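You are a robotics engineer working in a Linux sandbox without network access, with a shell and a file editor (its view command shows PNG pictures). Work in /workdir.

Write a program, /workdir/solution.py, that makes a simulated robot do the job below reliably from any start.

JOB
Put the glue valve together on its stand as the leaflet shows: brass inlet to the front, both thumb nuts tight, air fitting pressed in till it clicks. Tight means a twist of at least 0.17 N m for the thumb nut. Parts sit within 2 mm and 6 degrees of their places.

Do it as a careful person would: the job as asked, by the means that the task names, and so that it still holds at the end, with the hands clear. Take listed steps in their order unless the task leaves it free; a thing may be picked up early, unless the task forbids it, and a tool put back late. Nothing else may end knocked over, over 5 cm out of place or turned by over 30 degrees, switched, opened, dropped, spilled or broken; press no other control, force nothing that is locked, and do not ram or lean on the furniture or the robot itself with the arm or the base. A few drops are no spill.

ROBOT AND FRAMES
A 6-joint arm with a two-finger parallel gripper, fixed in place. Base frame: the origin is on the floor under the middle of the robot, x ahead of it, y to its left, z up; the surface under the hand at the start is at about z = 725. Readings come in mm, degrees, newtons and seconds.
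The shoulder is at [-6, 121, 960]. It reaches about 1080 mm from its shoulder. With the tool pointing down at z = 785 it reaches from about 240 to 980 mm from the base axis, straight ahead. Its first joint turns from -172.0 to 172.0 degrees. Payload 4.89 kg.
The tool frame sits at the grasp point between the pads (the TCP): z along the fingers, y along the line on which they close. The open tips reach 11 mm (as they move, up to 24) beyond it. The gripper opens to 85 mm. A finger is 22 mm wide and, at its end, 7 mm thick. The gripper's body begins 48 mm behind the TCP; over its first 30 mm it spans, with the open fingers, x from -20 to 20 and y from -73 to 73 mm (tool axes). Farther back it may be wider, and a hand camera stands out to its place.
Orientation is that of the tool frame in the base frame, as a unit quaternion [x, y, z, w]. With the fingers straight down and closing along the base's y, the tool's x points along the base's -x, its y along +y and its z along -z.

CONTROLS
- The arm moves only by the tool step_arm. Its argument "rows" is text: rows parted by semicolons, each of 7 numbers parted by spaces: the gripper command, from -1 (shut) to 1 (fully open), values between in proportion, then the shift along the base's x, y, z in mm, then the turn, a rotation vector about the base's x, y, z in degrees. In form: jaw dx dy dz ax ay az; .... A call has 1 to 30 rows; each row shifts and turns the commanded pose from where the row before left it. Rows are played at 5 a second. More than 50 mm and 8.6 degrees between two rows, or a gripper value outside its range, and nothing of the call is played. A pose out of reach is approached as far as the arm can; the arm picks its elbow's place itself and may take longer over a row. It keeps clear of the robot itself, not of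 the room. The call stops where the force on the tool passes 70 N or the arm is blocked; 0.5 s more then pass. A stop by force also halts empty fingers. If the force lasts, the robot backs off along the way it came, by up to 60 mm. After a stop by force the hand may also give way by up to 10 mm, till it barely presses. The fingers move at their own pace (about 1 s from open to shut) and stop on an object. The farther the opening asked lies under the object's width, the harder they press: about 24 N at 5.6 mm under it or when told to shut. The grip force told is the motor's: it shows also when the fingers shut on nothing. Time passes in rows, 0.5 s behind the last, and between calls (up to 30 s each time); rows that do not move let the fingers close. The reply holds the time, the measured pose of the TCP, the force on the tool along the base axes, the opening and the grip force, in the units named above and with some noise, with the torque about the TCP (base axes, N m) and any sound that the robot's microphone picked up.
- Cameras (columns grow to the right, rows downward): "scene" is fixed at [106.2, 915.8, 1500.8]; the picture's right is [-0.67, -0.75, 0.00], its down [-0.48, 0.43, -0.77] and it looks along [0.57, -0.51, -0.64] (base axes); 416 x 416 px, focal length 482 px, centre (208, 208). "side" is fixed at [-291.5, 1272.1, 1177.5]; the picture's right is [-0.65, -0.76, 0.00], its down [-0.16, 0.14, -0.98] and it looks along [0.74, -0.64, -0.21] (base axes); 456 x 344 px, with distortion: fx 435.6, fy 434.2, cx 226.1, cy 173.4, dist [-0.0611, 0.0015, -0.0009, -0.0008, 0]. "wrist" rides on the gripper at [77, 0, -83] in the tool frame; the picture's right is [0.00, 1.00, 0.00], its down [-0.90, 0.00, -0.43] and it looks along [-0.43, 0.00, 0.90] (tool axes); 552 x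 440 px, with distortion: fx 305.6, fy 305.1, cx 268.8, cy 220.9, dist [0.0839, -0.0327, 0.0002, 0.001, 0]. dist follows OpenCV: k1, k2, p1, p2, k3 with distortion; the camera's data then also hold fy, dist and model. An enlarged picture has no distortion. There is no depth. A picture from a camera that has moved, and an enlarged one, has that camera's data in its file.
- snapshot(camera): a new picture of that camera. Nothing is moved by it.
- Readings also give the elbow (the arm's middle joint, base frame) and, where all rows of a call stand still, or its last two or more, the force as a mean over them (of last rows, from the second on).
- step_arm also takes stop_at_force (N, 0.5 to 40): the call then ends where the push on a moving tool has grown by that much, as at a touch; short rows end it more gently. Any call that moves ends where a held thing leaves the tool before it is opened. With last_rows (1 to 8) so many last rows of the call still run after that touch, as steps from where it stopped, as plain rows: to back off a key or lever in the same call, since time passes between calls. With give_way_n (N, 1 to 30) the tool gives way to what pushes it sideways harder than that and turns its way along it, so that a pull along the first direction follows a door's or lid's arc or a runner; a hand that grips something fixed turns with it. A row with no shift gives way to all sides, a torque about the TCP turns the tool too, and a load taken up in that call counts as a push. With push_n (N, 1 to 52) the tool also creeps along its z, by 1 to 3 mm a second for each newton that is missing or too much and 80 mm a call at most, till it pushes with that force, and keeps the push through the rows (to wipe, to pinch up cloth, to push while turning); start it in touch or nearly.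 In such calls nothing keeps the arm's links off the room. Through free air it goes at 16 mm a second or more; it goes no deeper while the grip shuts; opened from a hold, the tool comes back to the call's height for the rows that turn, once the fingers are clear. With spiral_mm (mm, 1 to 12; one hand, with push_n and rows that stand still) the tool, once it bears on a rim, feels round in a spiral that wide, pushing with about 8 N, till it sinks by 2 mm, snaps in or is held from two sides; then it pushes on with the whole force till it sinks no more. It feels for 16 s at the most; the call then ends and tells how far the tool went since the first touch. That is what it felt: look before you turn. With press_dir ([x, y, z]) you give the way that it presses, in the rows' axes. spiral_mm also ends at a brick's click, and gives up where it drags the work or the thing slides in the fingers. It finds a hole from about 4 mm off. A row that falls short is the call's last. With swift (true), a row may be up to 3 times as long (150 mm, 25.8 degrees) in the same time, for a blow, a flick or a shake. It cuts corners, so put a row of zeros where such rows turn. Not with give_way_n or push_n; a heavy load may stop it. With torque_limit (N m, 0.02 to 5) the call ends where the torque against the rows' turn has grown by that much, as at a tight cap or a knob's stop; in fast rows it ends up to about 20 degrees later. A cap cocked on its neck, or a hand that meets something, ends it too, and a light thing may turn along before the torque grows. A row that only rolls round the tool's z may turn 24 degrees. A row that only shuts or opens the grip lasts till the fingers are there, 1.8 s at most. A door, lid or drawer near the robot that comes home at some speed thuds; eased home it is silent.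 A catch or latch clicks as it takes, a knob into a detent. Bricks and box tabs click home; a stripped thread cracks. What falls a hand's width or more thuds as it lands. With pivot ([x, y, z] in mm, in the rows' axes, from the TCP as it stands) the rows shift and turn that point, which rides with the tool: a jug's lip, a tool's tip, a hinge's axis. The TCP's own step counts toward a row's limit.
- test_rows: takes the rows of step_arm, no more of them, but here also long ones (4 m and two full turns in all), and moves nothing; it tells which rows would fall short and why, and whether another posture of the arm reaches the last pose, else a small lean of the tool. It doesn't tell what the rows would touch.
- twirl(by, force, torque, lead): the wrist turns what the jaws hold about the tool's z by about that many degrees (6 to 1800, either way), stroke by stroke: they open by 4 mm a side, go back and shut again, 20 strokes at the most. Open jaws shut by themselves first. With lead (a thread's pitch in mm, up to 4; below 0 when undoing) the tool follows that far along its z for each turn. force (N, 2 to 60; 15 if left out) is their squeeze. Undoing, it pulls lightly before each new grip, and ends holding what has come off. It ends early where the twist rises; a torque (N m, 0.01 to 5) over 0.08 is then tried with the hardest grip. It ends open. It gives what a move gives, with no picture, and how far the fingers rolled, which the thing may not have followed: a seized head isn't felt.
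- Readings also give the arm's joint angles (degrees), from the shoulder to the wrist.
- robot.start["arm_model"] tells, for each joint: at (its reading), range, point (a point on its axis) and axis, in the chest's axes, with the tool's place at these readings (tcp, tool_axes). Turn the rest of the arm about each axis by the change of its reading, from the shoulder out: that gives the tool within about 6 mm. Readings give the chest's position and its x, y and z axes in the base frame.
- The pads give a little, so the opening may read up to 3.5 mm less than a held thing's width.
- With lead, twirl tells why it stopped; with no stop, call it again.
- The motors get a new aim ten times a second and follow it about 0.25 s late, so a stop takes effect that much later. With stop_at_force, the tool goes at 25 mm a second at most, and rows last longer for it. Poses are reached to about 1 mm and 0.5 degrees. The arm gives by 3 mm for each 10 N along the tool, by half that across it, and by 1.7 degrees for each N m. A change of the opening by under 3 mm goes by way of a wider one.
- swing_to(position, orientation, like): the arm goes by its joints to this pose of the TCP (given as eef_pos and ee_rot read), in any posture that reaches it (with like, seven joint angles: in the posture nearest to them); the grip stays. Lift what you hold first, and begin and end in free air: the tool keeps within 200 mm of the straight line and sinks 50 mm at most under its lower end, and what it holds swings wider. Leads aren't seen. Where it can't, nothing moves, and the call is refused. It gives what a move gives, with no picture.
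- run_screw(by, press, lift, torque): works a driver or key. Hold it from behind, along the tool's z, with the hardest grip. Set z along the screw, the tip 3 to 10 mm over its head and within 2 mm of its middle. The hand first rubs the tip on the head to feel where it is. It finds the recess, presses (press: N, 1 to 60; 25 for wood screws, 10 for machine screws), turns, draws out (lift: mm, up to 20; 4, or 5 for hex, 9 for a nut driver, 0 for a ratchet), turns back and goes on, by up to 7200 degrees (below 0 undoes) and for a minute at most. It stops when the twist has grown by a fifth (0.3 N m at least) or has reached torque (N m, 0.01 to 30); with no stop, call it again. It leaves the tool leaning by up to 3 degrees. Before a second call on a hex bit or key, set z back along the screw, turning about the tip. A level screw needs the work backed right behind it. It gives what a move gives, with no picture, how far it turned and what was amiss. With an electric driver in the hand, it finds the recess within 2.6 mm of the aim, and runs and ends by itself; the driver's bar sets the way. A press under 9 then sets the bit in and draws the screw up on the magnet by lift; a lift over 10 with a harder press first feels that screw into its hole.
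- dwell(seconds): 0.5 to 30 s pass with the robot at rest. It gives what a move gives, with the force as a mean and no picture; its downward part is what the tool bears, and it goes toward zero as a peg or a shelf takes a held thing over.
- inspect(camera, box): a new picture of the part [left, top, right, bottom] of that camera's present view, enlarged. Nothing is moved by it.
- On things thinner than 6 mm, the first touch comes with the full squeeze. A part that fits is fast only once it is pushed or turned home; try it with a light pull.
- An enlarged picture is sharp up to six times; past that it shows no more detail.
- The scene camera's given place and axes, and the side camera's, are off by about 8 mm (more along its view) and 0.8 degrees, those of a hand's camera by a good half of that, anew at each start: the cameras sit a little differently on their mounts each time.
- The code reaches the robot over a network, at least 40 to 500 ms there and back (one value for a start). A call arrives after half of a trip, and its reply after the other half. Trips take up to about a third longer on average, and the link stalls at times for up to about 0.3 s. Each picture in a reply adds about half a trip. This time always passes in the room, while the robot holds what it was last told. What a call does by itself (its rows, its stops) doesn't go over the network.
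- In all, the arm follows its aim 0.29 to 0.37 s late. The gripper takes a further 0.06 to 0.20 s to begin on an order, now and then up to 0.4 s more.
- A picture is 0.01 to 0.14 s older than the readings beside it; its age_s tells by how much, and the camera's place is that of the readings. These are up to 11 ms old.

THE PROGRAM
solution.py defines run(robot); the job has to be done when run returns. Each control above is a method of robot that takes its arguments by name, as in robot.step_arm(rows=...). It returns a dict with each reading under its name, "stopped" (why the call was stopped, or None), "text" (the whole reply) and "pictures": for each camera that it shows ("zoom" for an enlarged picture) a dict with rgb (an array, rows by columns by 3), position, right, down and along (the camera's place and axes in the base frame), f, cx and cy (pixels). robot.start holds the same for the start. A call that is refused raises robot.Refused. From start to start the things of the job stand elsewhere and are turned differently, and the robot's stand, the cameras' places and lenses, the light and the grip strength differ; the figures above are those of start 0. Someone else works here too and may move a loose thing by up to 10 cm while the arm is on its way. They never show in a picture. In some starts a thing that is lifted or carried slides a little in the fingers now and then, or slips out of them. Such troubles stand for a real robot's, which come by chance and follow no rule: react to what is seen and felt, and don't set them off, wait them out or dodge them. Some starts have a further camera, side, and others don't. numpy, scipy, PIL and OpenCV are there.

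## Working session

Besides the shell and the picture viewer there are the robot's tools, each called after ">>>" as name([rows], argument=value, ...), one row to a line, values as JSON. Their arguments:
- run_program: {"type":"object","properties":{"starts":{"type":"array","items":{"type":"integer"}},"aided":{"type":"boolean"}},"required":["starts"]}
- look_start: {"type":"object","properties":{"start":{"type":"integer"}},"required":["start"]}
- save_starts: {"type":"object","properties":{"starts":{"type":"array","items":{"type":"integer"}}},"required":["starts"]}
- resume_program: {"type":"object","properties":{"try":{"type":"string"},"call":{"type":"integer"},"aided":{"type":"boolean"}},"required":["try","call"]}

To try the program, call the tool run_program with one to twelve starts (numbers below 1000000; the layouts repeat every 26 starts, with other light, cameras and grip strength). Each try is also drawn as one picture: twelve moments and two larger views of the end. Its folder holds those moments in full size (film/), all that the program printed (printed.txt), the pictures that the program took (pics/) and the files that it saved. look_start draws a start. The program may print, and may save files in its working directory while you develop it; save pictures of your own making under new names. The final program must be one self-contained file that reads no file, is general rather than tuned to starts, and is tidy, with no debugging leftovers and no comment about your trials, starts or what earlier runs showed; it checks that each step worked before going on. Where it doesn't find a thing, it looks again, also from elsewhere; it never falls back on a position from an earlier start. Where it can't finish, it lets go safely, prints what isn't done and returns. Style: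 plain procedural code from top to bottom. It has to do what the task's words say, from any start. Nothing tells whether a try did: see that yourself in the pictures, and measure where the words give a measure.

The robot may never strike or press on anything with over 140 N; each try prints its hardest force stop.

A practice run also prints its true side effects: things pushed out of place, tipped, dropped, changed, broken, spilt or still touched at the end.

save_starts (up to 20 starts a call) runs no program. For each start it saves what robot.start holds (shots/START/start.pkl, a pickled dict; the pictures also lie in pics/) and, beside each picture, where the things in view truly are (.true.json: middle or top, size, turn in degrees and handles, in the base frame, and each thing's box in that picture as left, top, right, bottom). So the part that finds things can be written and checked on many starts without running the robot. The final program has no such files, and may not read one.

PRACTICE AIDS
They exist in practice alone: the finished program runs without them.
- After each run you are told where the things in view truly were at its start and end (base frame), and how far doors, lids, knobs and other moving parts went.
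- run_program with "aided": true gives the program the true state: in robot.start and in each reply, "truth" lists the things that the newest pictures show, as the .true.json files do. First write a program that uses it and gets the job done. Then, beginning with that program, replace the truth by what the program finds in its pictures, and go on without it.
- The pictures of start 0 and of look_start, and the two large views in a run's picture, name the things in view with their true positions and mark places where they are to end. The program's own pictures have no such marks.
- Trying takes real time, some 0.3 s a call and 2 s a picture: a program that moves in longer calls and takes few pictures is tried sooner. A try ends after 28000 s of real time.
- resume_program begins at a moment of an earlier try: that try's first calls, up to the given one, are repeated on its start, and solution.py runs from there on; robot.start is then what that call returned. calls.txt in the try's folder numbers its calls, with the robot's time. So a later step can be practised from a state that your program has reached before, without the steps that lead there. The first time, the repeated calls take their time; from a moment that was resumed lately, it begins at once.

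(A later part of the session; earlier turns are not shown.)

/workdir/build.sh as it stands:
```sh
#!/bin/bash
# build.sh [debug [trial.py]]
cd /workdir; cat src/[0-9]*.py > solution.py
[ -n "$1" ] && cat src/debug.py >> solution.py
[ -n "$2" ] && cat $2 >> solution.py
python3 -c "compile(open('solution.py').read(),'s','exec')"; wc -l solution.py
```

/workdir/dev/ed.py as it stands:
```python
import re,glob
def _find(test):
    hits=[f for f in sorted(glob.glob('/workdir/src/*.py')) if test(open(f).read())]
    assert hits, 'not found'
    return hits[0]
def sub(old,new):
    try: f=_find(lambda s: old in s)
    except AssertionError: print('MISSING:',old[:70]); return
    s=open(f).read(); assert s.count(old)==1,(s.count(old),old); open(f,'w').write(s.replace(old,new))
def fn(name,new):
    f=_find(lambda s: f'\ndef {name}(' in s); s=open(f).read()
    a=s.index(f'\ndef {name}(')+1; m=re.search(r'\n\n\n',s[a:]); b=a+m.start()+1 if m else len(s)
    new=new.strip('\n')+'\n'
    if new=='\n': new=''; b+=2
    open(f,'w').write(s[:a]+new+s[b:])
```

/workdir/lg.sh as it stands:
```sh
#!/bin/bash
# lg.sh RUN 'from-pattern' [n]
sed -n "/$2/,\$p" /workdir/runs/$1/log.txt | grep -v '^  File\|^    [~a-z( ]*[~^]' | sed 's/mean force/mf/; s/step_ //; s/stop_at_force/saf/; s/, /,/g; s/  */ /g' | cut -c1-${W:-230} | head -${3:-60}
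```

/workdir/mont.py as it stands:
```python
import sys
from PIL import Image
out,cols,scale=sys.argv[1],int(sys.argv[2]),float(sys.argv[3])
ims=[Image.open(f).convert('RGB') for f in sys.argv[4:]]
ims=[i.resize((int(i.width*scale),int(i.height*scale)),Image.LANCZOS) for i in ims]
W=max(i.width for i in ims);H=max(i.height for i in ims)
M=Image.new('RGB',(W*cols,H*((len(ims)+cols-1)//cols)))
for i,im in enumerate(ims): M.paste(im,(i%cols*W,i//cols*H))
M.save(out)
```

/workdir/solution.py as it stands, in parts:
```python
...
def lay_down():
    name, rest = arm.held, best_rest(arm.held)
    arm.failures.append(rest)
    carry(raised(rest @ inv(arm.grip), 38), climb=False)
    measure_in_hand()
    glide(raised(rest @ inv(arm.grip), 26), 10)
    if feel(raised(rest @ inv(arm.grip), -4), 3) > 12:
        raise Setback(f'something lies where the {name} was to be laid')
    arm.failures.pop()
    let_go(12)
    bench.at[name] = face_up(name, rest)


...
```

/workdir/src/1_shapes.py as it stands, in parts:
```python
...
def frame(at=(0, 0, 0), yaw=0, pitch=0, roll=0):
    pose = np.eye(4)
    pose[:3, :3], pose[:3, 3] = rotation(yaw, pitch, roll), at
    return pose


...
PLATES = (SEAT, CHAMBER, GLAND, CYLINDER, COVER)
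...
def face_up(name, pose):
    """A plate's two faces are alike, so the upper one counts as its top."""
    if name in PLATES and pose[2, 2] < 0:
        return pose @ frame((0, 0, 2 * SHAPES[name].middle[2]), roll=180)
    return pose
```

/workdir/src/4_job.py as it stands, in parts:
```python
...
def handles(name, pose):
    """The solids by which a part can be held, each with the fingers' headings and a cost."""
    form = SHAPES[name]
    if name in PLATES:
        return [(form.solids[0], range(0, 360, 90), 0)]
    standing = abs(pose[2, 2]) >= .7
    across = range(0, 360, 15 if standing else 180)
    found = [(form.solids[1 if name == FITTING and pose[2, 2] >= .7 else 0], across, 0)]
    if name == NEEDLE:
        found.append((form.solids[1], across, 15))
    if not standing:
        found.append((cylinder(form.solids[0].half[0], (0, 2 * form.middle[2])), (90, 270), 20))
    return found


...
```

View /workdir/pics/a.png

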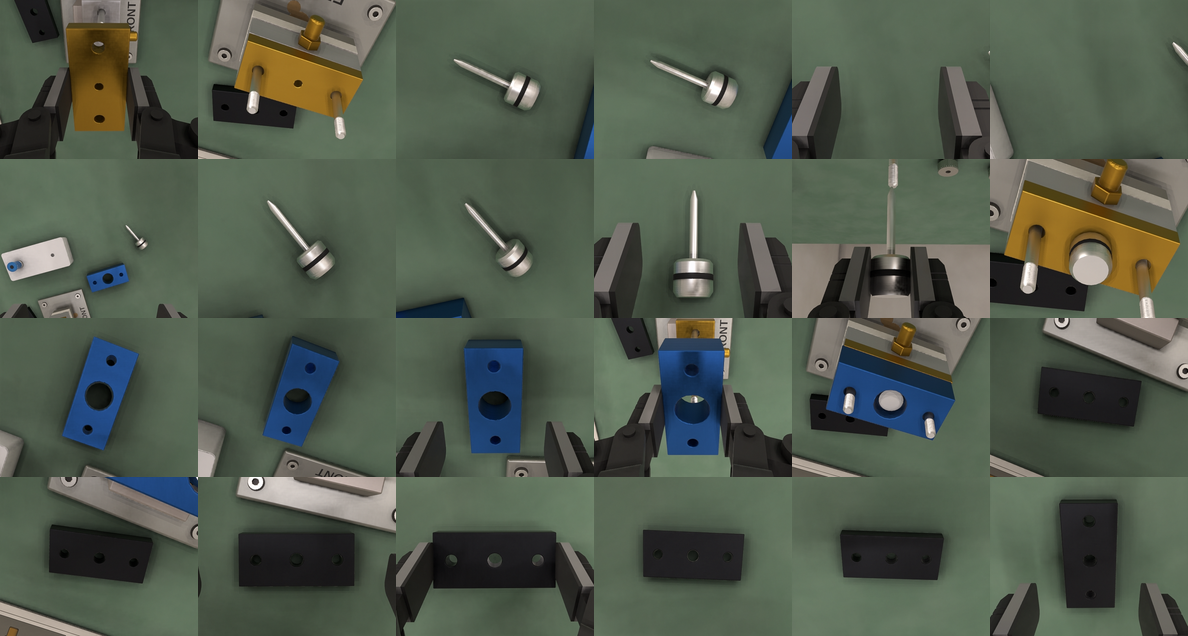

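>>> run_program(starts=[5203,16904,33805,52006,88410,171613,247017,312019,429022,546023,676024,858025])

```text
start 5203: the program ran to its end; ended at 1343 s after 548 calls; force stops 0; side effects: none; picture: runs/041_start5203/film.png
truly, at the start (base frame, mm): seat plate middle [771.0, 408.0, 730.0], turned 168.0 degrees; glue chamber middle [725.0, 584.0, 735.0], turned 132.0 degrees; gland plate middle [516.0, 836.0, 730.0], turned 112.0 degrees; air cylinder middle [752.0, 224.0, 736.0], turned 23.0 degrees; cylinder cover middle [424.0, 353.0, 730.0], turned 86.0 degrees; piston needle middle [638.0, 214.0, 734.0], turned 128.0 degrees; thumb nut middle [553.0, 757.0, 733.0], turned 18.0 degrees; thumb nut middle [520.0, 571.0, 733.0], turned 47.0 degrees; air fitting middle [710.0, 300.0, 774.0], turned 0.0 degrees
truly, at the end (base frame, mm): seat plate middle [670.0, 441.0, 766.0], turned 90.0 degrees; glue chamber middle [660.0, 440.0, 781.0], turned -90.0 degrees; gland plate middle [671.0, 441.0, 796.0], turned 90.0 degrees; air cylinder middle [669.0, 440.0, 812.0], turned 90.0 degrees; cylinder cover middle [669.0, 440.0, 828.0], turned 90.0 degrees; piston needle middle [670.0, 440.0, 791.0], turned -166.0 degrees; thumb nut middle [670.0, 414.0, 841.0], turned -20.0 degrees; thumb nut middle [670.0, 466.0, 841.0], turned -35.0 degrees; air fitting middle [669.0, 440.0, 842.0], turned 71.0 degrees; leaflet middle [933.0, 395.0, 858.0], turned -88.0 degrees
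Setback: the air cylinder left the fingers.
Setback: the first thumb nut left the fingers.
Setback: the second thumb nut left the fingers.
The valve is put together.

start 16904: the program ran to its end; ended at 1228 s after 472 calls; force stops 0; side effects: none; picture: runs/041_start16904/film.png
truly, at the start (base frame, mm): seat plate middle [592.0, 549.0, 730.0], turned 119.0 degrees; glue chamber middle [751.0, 674.0, 735.0], turned 81.0 degrees; gland plate middle [727.0, 806.0, 730.0], turned 0.0 degrees; air cylinder middle [762.0, 110.0, 736.0], turned 170.0 degrees; cylinder cover middle [609.0, 431.0, 730.0], turned -44.0 degrees; piston needle middle [832.0, 251.0, 734.0], turned 45.0 degrees; thumb nut middle [625.0, 676.0, 733.0], turned 21.0 degrees; thumb nut middle [730.0, 543.0, 733.0], turned -36.0 degrees; air fitting middle [810.0, 300.0, 774.0], turned 0.0 degrees
truly, at the end (base frame, mm): seat plate middle [770.0, 440.0, 766.0], turned 90.0 degrees; glue chamber middle [761.0, 441.0, 781.0], turned -90.0 degrees; gland plate middle [770.0, 441.0, 796.0], turned 90.0 degrees; air cylinder middle [770.0, 440.0, 812.0], turned -90.0 degrees; cylinder cover middle [770.0, 439.0, 828.0], turned 90.0 degrees; piston needle middle [770.0, 440.0, 791.0], turned 169.0 degrees; thumb nut middle [770.0, 466.0, 841.0], turned -19.0 degrees; thumb nut middle [770.0, 414.0, 841.0], turned -116.0 degrees; air fitting middle [770.0, 439.0, 842.0], turned 75.0 degrees; leaflet middle [959.0, 566.0, 858.0], turned -80.0 degrees
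Setback: something lies where the gland plate was to be laid.
The valve is put together.

start 33805: the program ran to its end; ended at 1064 s after 450 calls; force stops 0; side effects: none; picture: runs/041_start33805/film.png
truly, at the start (base frame, mm): seat plate middle [766.0, 567.0, 730.0], turned -140.0 degrees; glue chamber middle [464.0, 695.0, 735.0], turned -141.0 degrees; gland plate middle [631.0, 530.0, 730.0], turned -59.0 degrees; air cylinder middle [742.0, 179.0, 736.0], turned -20.0 degrees; cylinder cover middle [580.0, 397.0, 730.0], turned -1.0 degrees; piston needle middle [502.0, 167.0, 734.0], turned -157.0 degrees; thumb nut middle [587.0, 757.0, 733.0], turned -84.0 degrees; thumb nut middle [729.0, 664.0, 733.0], turned 44.0 degrees; air fitting middle [760.0, 300.0, 774.0], turned 0.0 degrees
truly, at the end (base frame, mm): seat plate middle [721.0, 440.0, 766.0], turned -90.0 degrees; glue chamber middle [711.0, 441.0, 781.0], turned -90.0 degrees; gland plate middle [720.0, 440.0, 796.0], turned -90.0 degrees; air cylinder middle [719.0, 439.0, 812.0], turned 90.0 degrees; cylinder cover middle [721.0, 440.0, 828.0], turned 90.0 degrees; piston needle middle [720.0, 440.0, 791.0], turned -166.0 degrees; thumb nut middle [720.0, 414.0, 841.0], turned -134.0 degrees; thumb nut middle [720.0, 466.0, 841.0], turned 15.0 degrees; air fitting middle [721.0, 440.0, 842.0], turned 75.0 degrees; leaflet middle [989.0, 440.0, 858.0], turned -90.0 degrees
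The valve is put together.

start 52006: the program ran to its end; ended at 1164 s after 473 calls; force stops 0; side effects: none; picture: runs/041_start52006/film.png
truly, at the start (base frame, mm): seat plate middle [627.0, 711.0, 730.0], turned -49.0 degrees; glue chamber middle [505.0, 423.0, 735.0], turned -94.0 degrees; gland plate middle [707.0, 526.0, 730.0], turned 178.0 degrees; air cylinder middle [632.0, 110.0, 736.0], turned 151.0 degrees; cylinder cover middle [537.0, 300.0, 730.0], turned -52.0 degrees; piston needle middle [615.0, 361.0, 734.0], turned -163.0 degrees; thumb nut middle [660.0, 599.0, 733.0], turned 6.0 degrees; thumb nut middle [483.0, 553.0, 733.0], turned -119.0 degrees; air fitting middle [710.0, 200.0, 774.0], turned 0.0 degrees
truly, at the end (base frame, mm): seat plate middle [671.0, 341.0, 766.0], turned -90.0 degrees; glue chamber middle [661.0, 341.0, 781.0], turned -90.0 degrees; gland plate middle [670.0, 341.0, 796.0], turned -90.0 degrees; air cylinder middle [669.0, 341.0, 812.0], turned -90.0 degrees; cylinder cover middle [670.0, 340.0, 828.0], turned 90.0 degrees; piston needle middle [670.0, 341.0, 791.0], turned -170.0 degrees; thumb nut middle [670.0, 314.0, 841.0], turned -46.0 degrees; thumb nut middle [670.0, 366.0, 841.0], turned 175.0 degrees; air fitting middle [670.0, 340.0, 842.0], turned 90.0 degrees; leaflet middle [901.0, 403.0, 858.0], turned -80.0 degrees
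Setback: the seat plate has moved.
The valve is put together.

start 88410: the program ran to its end; ended at 1173 s after 471 calls; force stops 0; side effects: none; picture: runs/041_start88410/film.png
truly, at the start (base frame, mm): seat plate middle [829.0, 394.0, 730.0], turned -13.0 degrees; glue chamber middle [921.0, 537.0, 735.0], turned 57.0 degrees; gland plate middle [534.0, 430.0, 730.0], turned 72.0 degrees; air cylinder middle [666.0, -74.0, 736.0], turned -31.0 degrees; cylinder cover middle [655.0, 106.0, 730.0], turned 80.0 degrees; piston needle middle [793.0, 323.0, 734.0], turned -6.0 degrees; thumb nut middle [744.0, 530.0, 733.0], turned 36.0 degrees; thumb nut middle [821.0, 481.0, 733.0], turned 3.0 degrees; air fitting middle [860.0, 100.0, 774.0], turned 0.0 degrees
truly, at the end (base frame, mm): seat plate middle [821.0, 240.0, 766.0], turned 90.0 degrees; glue chamber middle [810.0, 240.0, 781.0], turned -90.0 degrees; gland plate middle [821.0, 241.0, 796.0], turned 90.0 degrees; air cylinder middle [820.0, 241.0, 812.0], turned 90.0 degrees; cylinder cover middle [820.0, 241.0, 828.0], turned 90.0 degrees; piston needle middle [820.0, 240.0, 791.0], turned -169.0 degrees; thumb nut middle [820.0, 214.0, 841.0], turned -28.0 degrees; thumb nut middle [820.0, 266.0, 841.0], turned -50.0 degrees; air fitting middle [820.0, 241.0, 842.0], turned 90.0 degrees; leaflet middle [1047.0, 186.0, 858.0], turned -78.0 degrees
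Setback: the second thumb nut has moved.
The valve is put together.

start 171613: the program ran to its end; ended at 1300 s after 550 calls; force stops 0; side effects: none; picture: runs/041_start171613/film.png
truly, at the start (base frame, mm): seat plate middle [638.0, 264.0, 730.0], turned -24.0 degrees; glue chamber middle [914.0, 429.0, 735.0], turned 117.0 degrees; gland plate middle [653.0, 386.0, 730.0], turned 141.0 degrees; air cylinder middle [873.0, 42.0, 736.0], turned -63.0 degrees; cylinder cover middle [521.0, 235.0, 730.0], turned 150.0 degrees; piston needle middle [948.0, 322.0, 735.0], turned 178.0 degrees; thumb nut middle [663.0, 611.0, 733.0], turned -29.0 degrees; thumb nut middle [725.0, 447.0, 733.0], turned 110.0 degrees; air fitting middle [860.0, 200.0, 774.0], turned 0.0 degrees
truly, at the end (base frame, mm): seat plate middle [819.0, 340.0, 766.0], turned 90.0 degrees; glue chamber middle [810.0, 340.0, 781.0], turned -90.0 degrees; gland plate middle [820.0, 341.0, 796.0], turned -90.0 degrees; air cylinder middle [820.0, 340.0, 812.0], turned 90.0 degrees; cylinder cover middle [820.0, 340.0, 828.0], turned -90.0 degrees; piston needle middle [820.0, 340.0, 791.0], turned 146.0 degrees; thumb nut middle [820.0, 314.0, 841.0], turned -90.0 degrees; thumb nut middle [820.0, 366.0, 841.0], turned 67.0 degrees; air fitting middle [820.0, 340.0, 842.0], turned 79.0 degrees; leaflet middle [1082.0, 321.0, 858.0], turned -88.0 degrees
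Setback: the glue chamber left the fingers.
Setback: the gland plate left the fingers.
Setback: the piston needle left the fingers.
Setback: the second thumb nut left the fingers.
The valve is put together.

start 247017: the program ran to its end; ended at 1178 s after 497 calls; force stops 0; side effects: none; picture: runs/041_start247017/film.png
truly, at the start (base frame, mm): seat plate middle [658.0, 322.0, 730.0], turned -85.0 degrees; glue chamber middle [918.0, 376.0, 735.0], turned 137.0 degrees; gland plate middle [666.0, 499.0, 730.0], turned 41.0 degrees; air cylinder middle [921.0, 186.0, 736.0], turned 50.0 degrees; cylinder cover middle [708.0, 155.0, 730.0], turned 167.0 degrees; piston needle middle [816.0, 468.0, 751.0], turned 158.0 degrees; thumb nut middle [893.0, 618.0, 733.0], turned 177.0 degrees; thumb nut middle [679.0, 580.0, 733.0], turned 122.0 degrees; air fitting middle [860.0, 250.0, 774.0], turned 0.0 degrees
truly, at the end (base frame, mm): seat plate middle [820.0, 390.0, 766.0], turned -90.0 degrees; glue chamber middle [811.0, 389.0, 781.0], turned -90.0 degrees; gland plate middle [819.0, 390.0, 796.0], turned 90.0 degrees; air cylinder middle [819.0, 390.0, 812.0], turned 90.0 degrees; cylinder cover middle [821.0, 390.0, 828.0], turned -90.0 degrees; piston needle middle [820.0, 390.0, 791.0], turned -122.0 degrees; thumb nut middle [820.0, 364.0, 841.0], turned 136.0 degrees; thumb nut middle [820.0, 416.0, 841.0], turned 69.0 degrees; air fitting middle [821.0, 390.0, 842.0], turned 78.0 degrees; leaflet middle [1091.0, 403.0, 858.0], turned -89.0 degrees
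Setback: the seat plate has moved.
Setback: the air cylinder left the fingers.
Setback: the cylinder cover left the fingers.
The valve is put together.

start 312019: the program ran to its end; ended at 1337 s after 468 calls; force stops 0; side effects: none; picture: runs/041_start312019/film.png
truly, at the start (base frame, mm): seat plate middle [825.0, 326.0, 730.0], turned -3.0 degrees; glue chamber middle [857.0, 660.0, 735.0], turned 141.0 degrees; gland plate middle [751.0, 562.0, 730.0], turned -32.0 degrees; air cylinder middle [568.0, 215.0, 736.0], turned 67.0 degrees; cylinder cover middle [562.0, 419.0, 730.0], turned -72.0 degrees; piston needle middle [671.0, 338.0, 740.0], turned 112.0 degrees; thumb nut middle [553.0, 625.0, 733.0], turned -11.0 degrees; thumb nut middle [675.0, 635.0, 733.0], turned -30.0 degrees; air fitting middle [760.0, 250.0, 774.0], turned 0.0 degrees
truly, at the end (base frame, mm): seat plate middle [721.0, 391.0, 766.0], turned 90.0 degrees; glue chamber middle [711.0, 391.0, 781.0], turned -90.0 degrees; gland plate middle [720.0, 391.0, 796.0], turned 90.0 degrees; air cylinder middle [721.0, 391.0, 812.0], turned 90.0 degrees; cylinder cover middle [721.0, 389.0, 828.0], turned -90.0 degrees; piston needle middle [720.0, 391.0, 791.0], turned -171.0 degrees; thumb nut middle [720.0, 416.0, 841.0], turned -77.0 degrees; thumb nut middle [720.0, 364.0, 841.0], turned -89.0 degrees; air fitting middle [721.0, 389.0, 842.0], turned 75.0 degrees; leaflet middle [989.0, 390.0, 858.0], turned -90.0 degrees
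Setback: the glue chamber has moved.
The valve is put together.

start 429022: the program ran to its end; ended at 1410 s after 569 calls; force stops 0; side effects: none; picture: runs/041_start429022/film.png
truly, at the start (base frame, mm): seat plate middle [651.0, 214.0, 730.0], turned 82.0 degrees; glue chamber middle [924.0, 469.0, 735.0], turned -90.0 degrees; gland plate middle [779.0, 458.0, 730.0], turned 20.0 degrees; air cylinder middle [913.0, -34.0, 736.0], turned 94.0 degrees; cylinder cover middle [699.0, 19.0, 730.0], turned 163.0 degrees; piston needle middle [790.0, 223.0, 740.0], turned 167.0 degrees; thumb nut middle [698.0, 539.0, 733.0], turned 118.0 degrees; thumb nut middle [840.0, 383.0, 733.0], turned -138.0 degrees; air fitting middle [860.0, 100.0, 774.0], turned 0.0 degrees
truly, at the end (base frame, mm): seat plate middle [821.0, 240.0, 766.0], turned 90.0 degrees; glue chamber middle [811.0, 241.0, 781.0], turned -92.0 degrees; gland plate middle [820.0, 241.0, 796.0], turned 89.0 degrees; air cylinder middle [820.0, 240.0, 812.0], turned -90.0 degrees; cylinder cover middle [820.0, 241.0, 828.0], turned -90.0 degrees; piston needle middle [820.0, 240.0, 791.0], turned -101.0 degrees; thumb nut middle [820.0, 214.0, 841.0], turned 58.0 degrees; thumb nut middle [820.0, 266.0, 841.0], turned -176.0 degrees; air fitting middle [820.0, 241.0, 842.0], turned 90.0 degrees; leaflet middle [1069.0, 194.0, 858.0], turned -92.0 degrees
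Setback: the piston needle left the fingers.
Setback: the cylinder cover has moved.
The valve is put together.

start 546023: the program ran to its end; ended at 1116 s after 443 calls; force stops 0; side effects: none; picture: runs/041_start546023/film.png
truly, at the start (base frame, mm): seat plate middle [646.0, 341.0, 730.0], turned 150.0 degrees; glue chamber middle [784.0, 666.0, 735.0], turned 26.0 degrees; gland plate middle [564.0, 673.0, 730.0], turned 131.0 degrees; air cylinder middle [846.0, 322.0, 736.0], turned -93.0 degrees; cylinder cover middle [728.0, 80.0, 730.0], turned 142.0 degrees; piston needle middle [727.0, 159.0, 734.0], turned 115.0 degrees; thumb nut middle [796.0, 584.0, 733.0], turned -21.0 degrees; thumb nut middle [571.0, 496.0, 733.0], turned -36.0 degrees; air fitting middle [810.0, 250.0, 774.0], turned 0.0 degrees
truly, at the end (base frame, mm): seat plate middle [770.0, 391.0, 766.0], turned -90.0 degrees; glue chamber middle [760.0, 390.0, 781.0], turned -90.0 degrees; gland plate middle [770.0, 391.0, 796.0], turned 90.0 degrees; air cylinder middle [770.0, 390.0, 812.0], turned -90.0 degrees; cylinder cover middle [770.0, 389.0, 828.0], turned -90.0 degrees; piston needle middle [770.0, 390.0, 791.0], turned 171.0 degrees; thumb nut middle [770.0, 364.0, 841.0], turned -75.0 degrees; thumb nut middle [770.0, 416.0, 841.0], turned -87.0 degrees; air fitting middle [770.0, 389.0, 842.0], turned 86.0 degrees; leaflet middle [1000.0, 436.0, 858.0], turned -87.0 degrees
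The valve is put together.

start 676024: the program ran to its end; ended at 1278 s after 432 calls; force stops 0; side effects: none; picture: runs/041_start676024/film.png
truly, at the start (base frame, mm): seat plate middle [678.0, 690.0, 730.0], turned -19.0 degrees; glue chamber middle [792.0, 403.0, 735.0], turned -48.0 degrees; gland plate middle [727.0, 182.0, 730.0], turned 41.0 degrees; air cylinder middle [995.0, 19.0, 736.0], turned 176.0 degrees; cylinder cover middle [751.0, 63.0, 730.0], turned -22.0 degrees; piston needle middle [883.0, 60.0, 734.0], turned -31.0 degrees; thumb nut middle [622.0, 507.0, 733.0], turned 7.0 degrees; thumb nut middle [755.0, 520.0, 733.0], turned -140.0 degrees; air fitting middle [860.0, 150.0, 774.0], turned 0.0 degrees
truly, at the end (base frame, mm): seat plate middle [820.0, 291.0, 766.0], turned 90.0 degrees; glue chamber middle [812.0, 290.0, 781.0], turned -90.0 degrees; gland plate middle [820.0, 290.0, 796.0], turned 90.0 degrees; air cylinder middle [821.0, 289.0, 812.0], turned -90.0 degrees; cylinder cover middle [820.0, 290.0, 828.0], turned 90.0 degrees; piston needle middle [820.0, 290.0, 791.0], turned 180.0 degrees; thumb nut middle [820.0, 264.0, 841.0], turned -45.0 degrees; thumb nut middle [820.0, 316.0, 841.0], turned 176.0 degrees; air fitting middle [820.0, 290.0, 842.0], turned 90.0 degrees; leaflet middle [1059.0, 390.0, 858.0], turned -94.0 degrees
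Setback: the gland plate has moved.
The valve is put together.

start 858025: the program ran to its end; ended at 1277 s after 442 calls; force stops 0; side effects: none; picture: runs/041_start858025/film.png
truly, at the start (base frame, mm): seat plate middle [552.0, 189.0, 730.0], turned -56.0 degrees; glue chamber middle [741.0, 624.0, 735.0], turned 113.0 degrees; gland plate middle [627.0, 366.0, 730.0], turned 177.0 degrees; air cylinder middle [777.0, 2.0, 736.0], turned -112.0 degrees; cylinder cover middle [952.0, 19.0, 730.0], turned -177.0 degrees; piston needle middle [881.0, 194.0, 734.0], turned 33.0 degrees; thumb nut middle [737.0, 521.0, 733.0], turned -33.0 degrees; thumb nut middle [772.0, 335.0, 733.0], turned 77.0 degrees; air fitting middle [810.0, 100.0, 774.0], turned 0.0 degrees
truly, at the end (base frame, mm): seat plate middle [770.0, 239.0, 766.0], turned 90.0 degrees; glue chamber middle [761.0, 241.0, 781.0], turned -90.0 degrees; gland plate middle [770.0, 240.0, 796.0], turned -90.0 degrees; air cylinder middle [770.0, 240.0, 812.0], turned -90.0 degrees; cylinder cover middle [770.0, 239.0, 828.0], turned -90.0 degrees; piston needle middle [770.0, 240.0, 791.0], turned -169.0 degrees; thumb nut middle [770.0, 214.0, 841.0], turned -100.0 degrees; thumb nut middle [770.0, 266.0, 841.0], turned 6.0 degrees; air fitting middle [770.0, 239.0, 842.0], turned 78.0 degrees; leaflet middle [1020.0, 283.0, 858.0], turned -91.0 degrees
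Setback: the seat plate left the fingers.
The valve is put together.
```

```bash
cd /workdir && A=runs/041_start16904/pics; F=$(ls $A/*.png | sed -n '36,53p'); echo $F | sed "s#$A/##g"; python3 mont.py pics/a.png 6 .36 $F; sed -n '165,225p' runs/041_start16904/calls.txt | awk '{printf "%s %s %s | ", $1,$2,substr($4,1,4)}'
```

```text
141_zoom.png 144_zoom.png 153_zoom.png 162_zoom.png 166_zoom.png 170_zoom.png 182_zoom.png 200_zoom.png 204_zoom.png 208_zoom.png 212_zoom.png 220_zoom.png 229_zoom.png 238_zoom.png 241_zoom.png 244_zoom.png 252_zoom.png 260_zoom.png
165 310.8 step | 166 312.7 step | 167 317.4 step | 168 318.4 step | 169 318.7 insp | 170 323.8 step | 171 324.8 step | 172 325.1 insp | 173 332.3 step | 174 336.1 step | 175 337.2 step | 176 337.4 insp | 177 343.3 step | 178 344.4 step | 179 344.6 insp | 180 346.1 step | 181 349.3 step | 182 351.1 step | 183 353.4 step | 184 356.6 step | 185 359.3 step | 186 360.4 step | 187 360.6 insp | 188 362.7 step | 189 365.6 step | 190 366.7 step | 191 368.3 step | 192 372.4 step | 193 374.1 step | 194 375.1 step | 195 375.4 insp | 196 377.2 step | 197 380.4 step | 198 381.5 step | 199 382.9 step | 200 384.8 step | 201 387.1 step | 202 388.1 step | 203 388.4 insp | 204 390.7 step | 205 391.7 step | 206 392.0 insp | 207 395.9 step | 208 396.9 step | 209 397.1 insp | 210 400.6 step | 211 402.4 step | 212 404.7 step | 213 408.5 step | 214 409.8 step | 215 410.8 step | 216 411.1 insp | 217 412.9 step | 218 416.7 step | 219 417.7 step | 220 419.2 step | 221 421.0 step | 222 424.4 step | 223 425.4 step | 224 425.7 insp | 225 428.0 step | 
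```

View /workdir/pics/a.png

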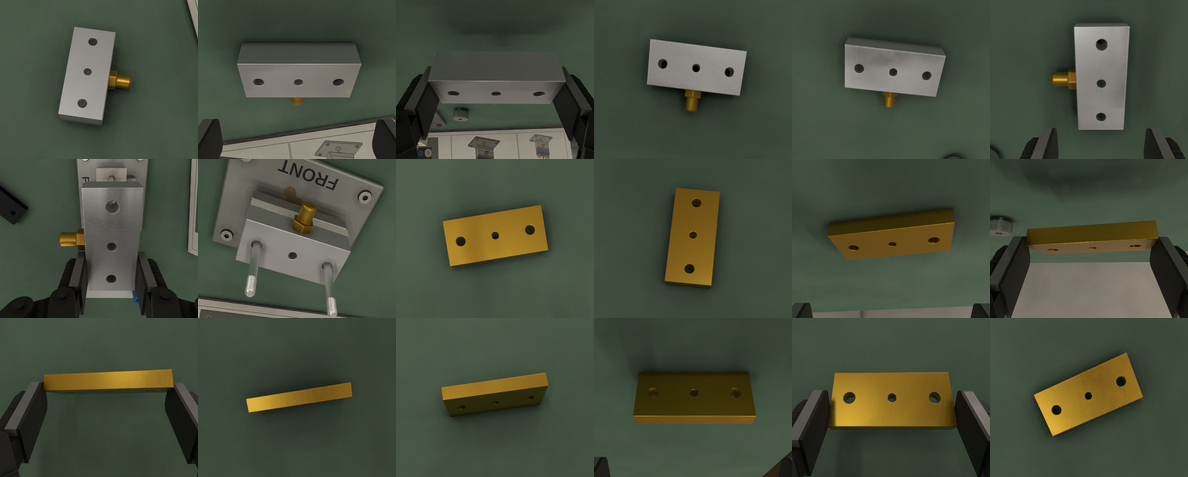

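```bash
cd /workdir && cmp solution.py bak/solution_039.py && ./build.sh debug
```

```text
1681 solution.py
```

>>> run_program(starts=[16904], aided=true)

```text
start 16904: the program ran to its end; ended at 1192 s after 446 calls; force stops 0; side effects: none; picture: runs/042_start16904/film.png
truly, at the start (base frame, mm): seat plate middle [592.0, 549.0, 730.0], turned 119.0 degrees; glue chamber middle [751.0, 674.0, 735.0], turned 81.0 degrees; gland plate middle [727.0, 806.0, 730.0], turned 0.0 degrees; air cylinder middle [762.0, 110.0, 736.0], turned 170.0 degrees; cylinder cover middle [609.0, 431.0, 730.0], turned -44.0 degrees; piston needle middle [832.0, 251.0, 734.0], turned 45.0 degrees; thumb nut middle [625.0, 676.0, 733.0], turned 21.0 degrees; thumb nut middle [730.0, 543.0, 733.0], turned -36.0 degrees; air fitting middle [810.0, 300.0, 774.0], turned 0.0 degrees
truly, at the end (base frame, mm): seat plate middle [770.0, 440.0, 766.0], turned 90.0 degrees; glue chamber middle [761.0, 439.0, 781.0], turned -90.0 degrees; gland plate middle [771.0, 440.0, 796.0], turned 90.0 degrees; air cylinder middle [770.0, 440.0, 812.0], turned -90.0 degrees; cylinder cover middle [770.0, 439.0, 828.0], turned 90.0 degrees; piston needle middle [771.0, 440.0, 791.0], turned 170.0 degrees; thumb nut middle [770.0, 466.0, 841.0], turned -25.0 degrees; thumb nut middle [770.0, 414.0, 841.0], turned -120.0 degrees; air fitting middle [770.0, 439.0, 842.0], turned 75.0 degrees; leaflet middle [959.0, 566.0, 858.0], turned -80.0 degrees
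Setback: something lies where the gland plate was to be laid.
The valve is put together.
```

```bash
cd /workdir && ./build.sh; cmp solution.py bak/solution_039.py; W=200 ./lg.sh 042_start16904 'pick_up (gland' 42
```

```text
1591 solution.py
> pick_up (gland plate) #169 cpu38
 best_grasp (gland plate) = grasp[724.9 796.0 745.0 | z78.7 x-0.0 y140.0] w74.0 gap85 direct=False cost86 spare2
 #170 22x d[ 96.1 2.1 -23.1] -> [725.6,796.0,789.7] F[0.5,-0.1,0.8] T[0.0,-0.01,0.0] gap85.4 g0.1 
 #171 1x d[0. 0. 0.] -> [725.7,796.0,789.9] F[-0.3,0.5,-0.1] T[-0.02,-0.02,0.01] gap85.4 g0.1 mf: [-0.21,-0.01,0.06]
 refine o16 #172 gland plate 1 (0.86,[726.9 805.7 725.2 | z89.5 x-0.0 y-0.0]) moved 0.5
 last_look (gland plate) = [0.1 -0.5 0.0 | z-0.0 x0.0 y0.0]
 #173 2x d[-0.7 -0.5 0.1] -> [724.9,795.1,789.9] F[0.3,-0.5,-0.3] T[0.0,0.05,0.01] gap85.4 g0.1 
 #174 12x d[ 0.1 0.4 -44.9] {'saf': 5} -> [724.0,795.1,745.2] F[0.0,0.3,0.5] T[-0.03,0.0,-0.03] gap85.4 g0.1 
 #175 2x d[0. 0. 0.] -> [724.6,795.1,746.3] F[-0.2,0.2,3.1] T[0.07,0.17,-0.01] gap76.1 g40.0 mf: [0.26,-0.55,1.53]
 #176 7x d[ 0.4 0.4 43.7] -> [725.8,796.2,789.0] F[0.2,0.3,-1.6] T[-0.02,-0.03,-0.01] gap75.6 g39.8 
> lay_down () #176 cpu39
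 #177 11x d[-176.8 -65.1 -4.7] -> [548.3,731.3,784.1] F[0.7,-0.5,-1.8] T[-0.03,0.0,0.03] gap75.6 g38.7 
 #178 9x d[ -18.1 -144.9 0.2] -> [530.8,585.9,784.3] F[0.4,0.2,-2.9] T[-0.04,0.01,0.01] gap75.6 g39.5 
 #179 1x d[0. 0. 0.] -> [530.7,586.0,784.3] F[-0.1,-0.3,-2.1] T[-0.04,0.01,-0.01] gap75.6 g38.8 mf: [0.09,-0.11,-2.1]
 in hand o17 [1.1 4.1 18.5 | z-3.6 x0.1 y-126.8] was [5.4 0.0 23.1 | z-0.3 x-0.1 y-139.8] 0.77
 #181 4x d[ 3.6 -3.1 -21.4] -> [533.4,582.8,762.5] F[-1.0,0.3,-2.1] T[-0.02,-0.04,0.02] gap75.6 g39.6 
 #182 15x d[ 0.9 0.1 -29.6] {'saf': 3} -> [534.6,583.1,746.8] F[-0.6,0.4,0.1] T[-0.02,-0.04,-0.02] gap75.6 g38.9 STOP stopped in row 11: force
 #183 1x d[0. 0. 0.] -> [534.6,583.1,746.8] F[-0.2,-0.4,0.4] T[-0.03,-0.06,0.01] gap75.6 g39.3 mf: [0.14,0.24,-0.08]
!! lay_down: something lies where the gland plate was to be laid #183
> advance (gland plate) #183 cpu40
 #184 4x d[ 0. 0. 35.6] -> [534.2,582.6,782.6] F[-0.7,-0.6,-2.0] T[-0.01,0.0,-0.03] gap75.6 g38.7 
> lay_down () #184 cpu40
 #185 14x d[-37. -25.9 11.9] -> [498.3,557.5,794.3] F[-0.9,0.1,-2.8] T[-0.01,-0.03,-0.02] gap75.6 g38.7 
 #186 5x d[-38.2 -47.8 0.2] -> [459.6,509.8,794.0] F[0.0,-0.2,-2.6] T[0.07,0.01,0.01] gap75.6 g38.8 
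 #187 1x d[0. 0. 0.] -> [459.6,509.9,794.0] F[-0.4,0.0,-1.9] T[0.08,0.0,-0.02] gap75.6 g38.5 mf: [0.17,0.28,-2.17]
 in hand o18 [6.8 0.7 26.9 | z-2.9 x0.7 y-127.0] was [1.1 4.1 18.5 | z-3.6 x0.1 y-126.8] 0.90
 #189 3x d[-2.3 9.6 -8.4] -> [457.4,518.6,785.5] F[0.4,-0.5,-1.9] T[0.02,0.01,-0.01] gap75.6 g38.8 
 #190 15x d[ -0.1 0.9 -29.9] {'saf': 3} -> [457.7,519.2,765.1] F[-0.1,0.0,-1.8] T[0.02,-0.01,-0.02] gap75.6 g38.6 STOP stopped in row 13: force
 #191 1x d[0. 0. 0.] -> [457.7,519.4,765.3] F[-0.5,-0.3,-1.5] T[0.02,-0.04,-0.02] gap75.6 g38.7 mf: [0.08,-0.21,-2.11]
 #192 2x d[0. 0. 0.] -> [457.7,519.4,765.3] F[0.0,-0.3,0.1] T[0.03,0.0,-0.07] gap85.2 g0.0 mf: [0.08,-0.24,-0.46]
 #193 5x d[ 0. 0. 45.] -> [456.9,519.8,809.4] F[0.1,0.0,-0.1] T[0.01,-0.02,-0.01] gap85.2 g0.0 
> advance (gland plate) #193 cpu40
 #194 6x d[ 4. 40.2 47. ] -> [461.8,560.1,856.9] F[-0.5,-0.9,-0.2] T[-0.01,0.03,0.01] gap85.2 g0.1 
 #195 1x d[0. 0. 0.] -> [461.8,560.1,856.9] F[0.3,-0.2,0.0] T[-0.01,0.0,0.0] gap85.2 g0.1 mf: [-0.18,0.03,-0.02]
 refine o19 #196 gland plate 1 (0.97,[455.9 504.5 742.2 | z91.0 x-0.0 y90.0]) moved 0.3
 #197 5x d[ 4.3 47.6 -33.6] -> [466.1,608.1,822.3] F[0.1,0.3,0.0] T[0.04,0.0,-0.03] gap85.2 g0.1 
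 #198 1x d[0. 0. 0.] -> [466.0,608.0,823.3] F[-0.6,-0.5,0.2] T[0.0,-0.01,-0.02] gap85.2 g0.1 mf: [0.31,-0.03,-0.29]
 refine o20 #199 gland plate 2 (0.86,[455.8 504.4 742.2 | z91.0 x0.0 y90.0]) moved 0.2
 measure (gland plate) = True
> pick_up (gland plate) #199 cpu41
 best_grasp (gland plate) = grasp[456.0 492.8 758.2 | z91.0 x0.0 y145.0] w74.0 gap85 direct=False cost66 spare393
 #200 12x d[ -10. -115.2 -20.1] -> [456.0,492.0,803.3] F[-0.2,-0.7,-0.2] T[0.0,0.02,0.02] gap85.2 g0.0 
```

```bash
cd /workdir && cat > /tmp/e.py <<'EOF'
exec(open('/workdir/dev/ed.py').read())
sub("""    if name in PLATES:
        ways.insert(0, (0, frame(roll=180)))
""","")
sub('''    """A plate's two faces are alike, so the upper one counts as its top."""
    if name in PLATES and pose[2, 2] < 0:''','''    """A plate's faces are alike, so the upper one counts as its top. On edge, it keeps its top."""
    if name in PLATES and pose[2, 2] < -.2:''')
EOF
python3 /tmp/e.py; cat trials/resume.py trials/drop.py; ./build.sh debug
```

```text
def _trial(robot):
    import glob
    def key(f):
        try: r = _pk.load(open(f, 'rb'))[1]['reply']
        except Exception: return 1e9
        return norm(np.array(r['eef_pos']) - robot.start['eef_pos']) + abs(r['t'] - robot.start['t']) / 10
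    f = min(glob.glob('/workdir/runs/02[7-9]*/state*.pkl') + glob.glob('/workdir/runs/0[3-9]*/state*.pkl'), key=key)
    _p('resumed from', f, key(f)); _restore(robot, f)
    if '_Dropper' in globals():
        arm.robot = _Dropper(robot, _n[0]); arm.robot.plan.pop(list(PLACES)[len(bench.done)], 0)
    assemble(); keep_trying(3, put_down); keep_trying(2, withdraw); print('done', len(bench.done))

# ---- development only: open the fingers once per part while it is carried, to practise recovery
_WHICH = globals().get('_WHICH', list(PLACES))
class _Dropper:
    def __init__(s, r, seed):
        s.r = r; s.start = r.start; s.Refused = r.Refused; rng = np.random.default_rng(seed)
        s.plan = {n: (rng.uniform(0, 80) if rng.random() < .65 else rng.uniform(80, 200)) for n in _WHICH}
    def __getattr__(s, n): return getattr(s.r, n)
    def step_arm(s, rows, **k):
        if arm.held in s.plan and not k:
            R = np.array([x.split() for x in rows.split(';')], float); P = arm.pose[:3, 3] + np.cumsum(R[:, 1:4], 0)
            goal = apply(bench.at[STAND], PLACES[arm.held])
            hit = np.nonzero((norm((P - goal)[:, :2], axis=1) < s.plan[arm.held] + 3) & (P[:, 2] > bench.z + (100 if arm.held == FITTING else 60)))[0]
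            if len(hit):
                i = hit[0]; _p(f'## DROP {arm.held} {s.plan.pop(arm.held):.0f}')
                txt = [' '.join(map(str, x)) for x in R[:i + 1]]
                s.r.step_arm(rows=';'.join(txt))
                s.r.step_arm(rows=f'{2 * (arm.width + 9) / 85 - 1:.3f} 0 0 0 0 0 0')
                return s.r.step_arm(rows='-1 0 0 0 0 0 0;-1 0 0 0 0 0 0')
        return s.r.step_arm(rows=rows, **k)
def _trial(robot):
    _run(_Dropper(robot, int(np.asarray(robot.start['pictures']['wrist']['rgb']).sum()) + globals().get('_SEED', 0)))
1679 solution.py
```

>>> run_program(starts=[16904], aided=true)

```text
start 16904: the program ran to its end; ended at 1222 s after 468 calls; force stops 0; side effects: none; picture: runs/043_start16904/film.png
truly, at the start (base frame, mm): seat plate middle [592.0, 549.0, 730.0], turned 119.0 degrees; glue chamber middle [751.0, 674.0, 735.0], turned 81.0 degrees; gland plate middle [727.0, 806.0, 730.0], turned 0.0 degrees; air cylinder middle [762.0, 110.0, 736.0], turned 170.0 degrees; cylinder cover middle [609.0, 431.0, 730.0], turned -44.0 degrees; piston needle middle [832.0, 251.0, 734.0], turned 45.0 degrees; thumb nut middle [625.0, 676.0, 733.0], turned 21.0 degrees; thumb nut middle [730.0, 543.0, 733.0], turned -36.0 degrees; air fitting middle [810.0, 300.0, 774.0], turned 0.0 degrees
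truly, at the end (base frame, mm): seat plate middle [770.0, 440.0, 766.0], turned 90.0 degrees; glue chamber middle [762.0, 440.0, 781.0], turned -90.0 degrees; gland plate middle [770.0, 440.0, 796.0], turned 90.0 degrees; air cylinder middle [770.0, 439.0, 812.0], turned -90.0 degrees; cylinder cover middle [770.0, 440.0, 828.0], turned 90.0 degrees; piston needle middle [770.0, 440.0, 791.0], turned 166.0 degrees; thumb nut middle [770.0, 466.0, 841.0], turned -25.0 degrees; thumb nut middle [770.0, 414.0, 841.0], turned -114.0 degrees; air fitting middle [770.0, 440.0, 842.0], turned 75.0 degrees; leaflet middle [959.0, 566.0, 858.0], turned -80.0 degrees
Setback: something lies where the gland plate was to be laid.
The valve is put together.
```

```bash
cd /workdir && W=160 ./lg.sh 043_start16904 'pick_up (gland' 130 | grep -v '^ *#' | grep 'best_grasp\|in hand\|plate 2\|!!\|put_'; python3 mont.py pics/a.png 4 .8 runs/043_start16904/o0{16,17,18,22}.jpg
```

```text
 best_grasp (gland plate) = grasp[724.9 795.9 745.1 | z78.6 x-0.0 y140.0] w74.0 gap85 direct=False cost86 spare2
 in hand o17 [0.2 -4.6 15.8 | z0.9 x1.4 y-132.3] was [5.2 0.0 23.4 | z-0.1 x-0.1 y-139.7] 0.75
!! lay_down: something lies where the gland plate was to be laid #189
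 in hand o18 [8.5 0.1 23.9 | z-1.1 x0.7 y-126.9] was [0.2 -4.6 15.8 | z0.9 x1.4 y-132.3] 0.87
 refine o20 #205 gland plate 2 (0.89,[455.1 499.2 742.3 | z90.0 x0.0 y90.0]) moved 0.2
 best_grasp (gland plate) = grasp[455.1 516.6 754.9 | z90.0 x0.0 y-126.0] w74.0 gap85 direct=False cost68 spare79
 in hand o22 [1.1 -0.0 21.2 | z0.1 x0.3 y-143.8] was [0.7 -0.1 21.2 | z0.3 x0.2 y-144.0] 0.87
 refine o24 #227 gland plate 2 (0.94,[456.1 504.2 725.3 | z89.6 x0.0 y-0.0]) moved 0.6
 best_grasp (gland plate) = grasp[456.1 504.2 750.1 | z-0.4 x0.0 y-180.0] w34.0 gap50.0 direct=True cost0 spare287
> put_plate (gland plate) #234 cpu41
 in hand o26 [0.7 0.1 24.3 | z-89.7 x0.3 y179.8] was [1.0 0.1 24.8 | z-89.8 x-0.2 y179.8] 0.89
 best_grasp (piston needle) = grasp[847.6 227.7 753.6 | z-45.2 x15.0 y-135.0] w19.0 gap35.0 direct=True cost26 spare31
> put_needle (piston needle) #270 cpu43
 in hand o31 [24.4 -0.9 51.8 | z9.8 x11.3 y-134.4] was [23.0 -0.5 52.7 | z10.4 x10.9 y-136.1] 0.53
```

View /workdir/pics/a.png

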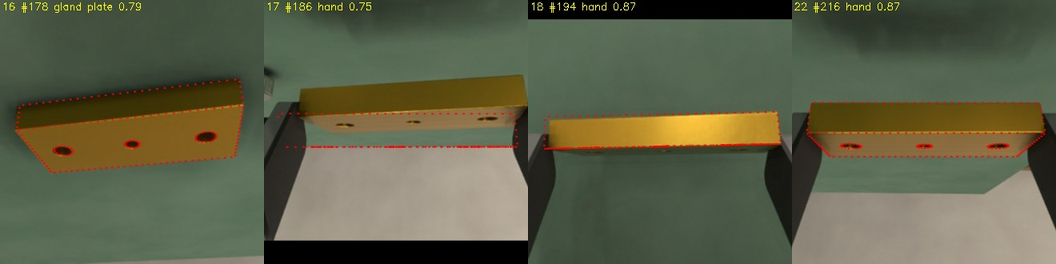

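```bash
cd /workdir && cat > /tmp/e.py <<'EOF'
exec(open('/workdir/dev/ed.py').read())
sub("f'something lies where the {name} was to be laid'","f'the {name} touched down too early'")
EOF
python3 /tmp/e.py; ./build.sh; cp solution.py bak/solution_final.py; rm -rf bak/src_e; cp -r src bak/src_e; awk 'length > 100' solution.py; grep -n -i 'open(\|pickle\|truth\|debug\|print(\|trial\b' solution.py; grep -n '  # \|^# [A-Za-z]' solution.py
```

```text
1589 solution.py
416:                misses = [((project(picture, apply(trial, edges[:, 0])) - pixels) * across).sum(1)
417:                          for trial in (np.eye(4), *tries)]
1530:            print(f'Setback: {setback}.')
1589:    print(f'Not done: {", ".join(left)}.' if left else 'The valve is put together.')
27:arm = SimpleNamespace()     # the robot, its last readings and what it holds
28:camera = SimpleNamespace()  # the hand camera's lens, mount and colours
29:bench = SimpleNamespace()   # the bench's height and where the things on it were last seen
168:# A part's origin is under its middle as it sits in the valve. The stand's is on the bench,
169:# midway between its rods. The front is toward -x.
213:# The order of work, and each part's place on the stand.
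315:GLIMPSE = 70  # so few points of a shape's edges tell little
818:    if name in PINS and lean(pose[:3, 2]) < 15:  # its point may stand in a hole
964:            if name in NUTS and name in bench.fallen:  # it looks much the same upside down
1276:    miss[1, 3] = 0  # the fingers centre what they close on
```

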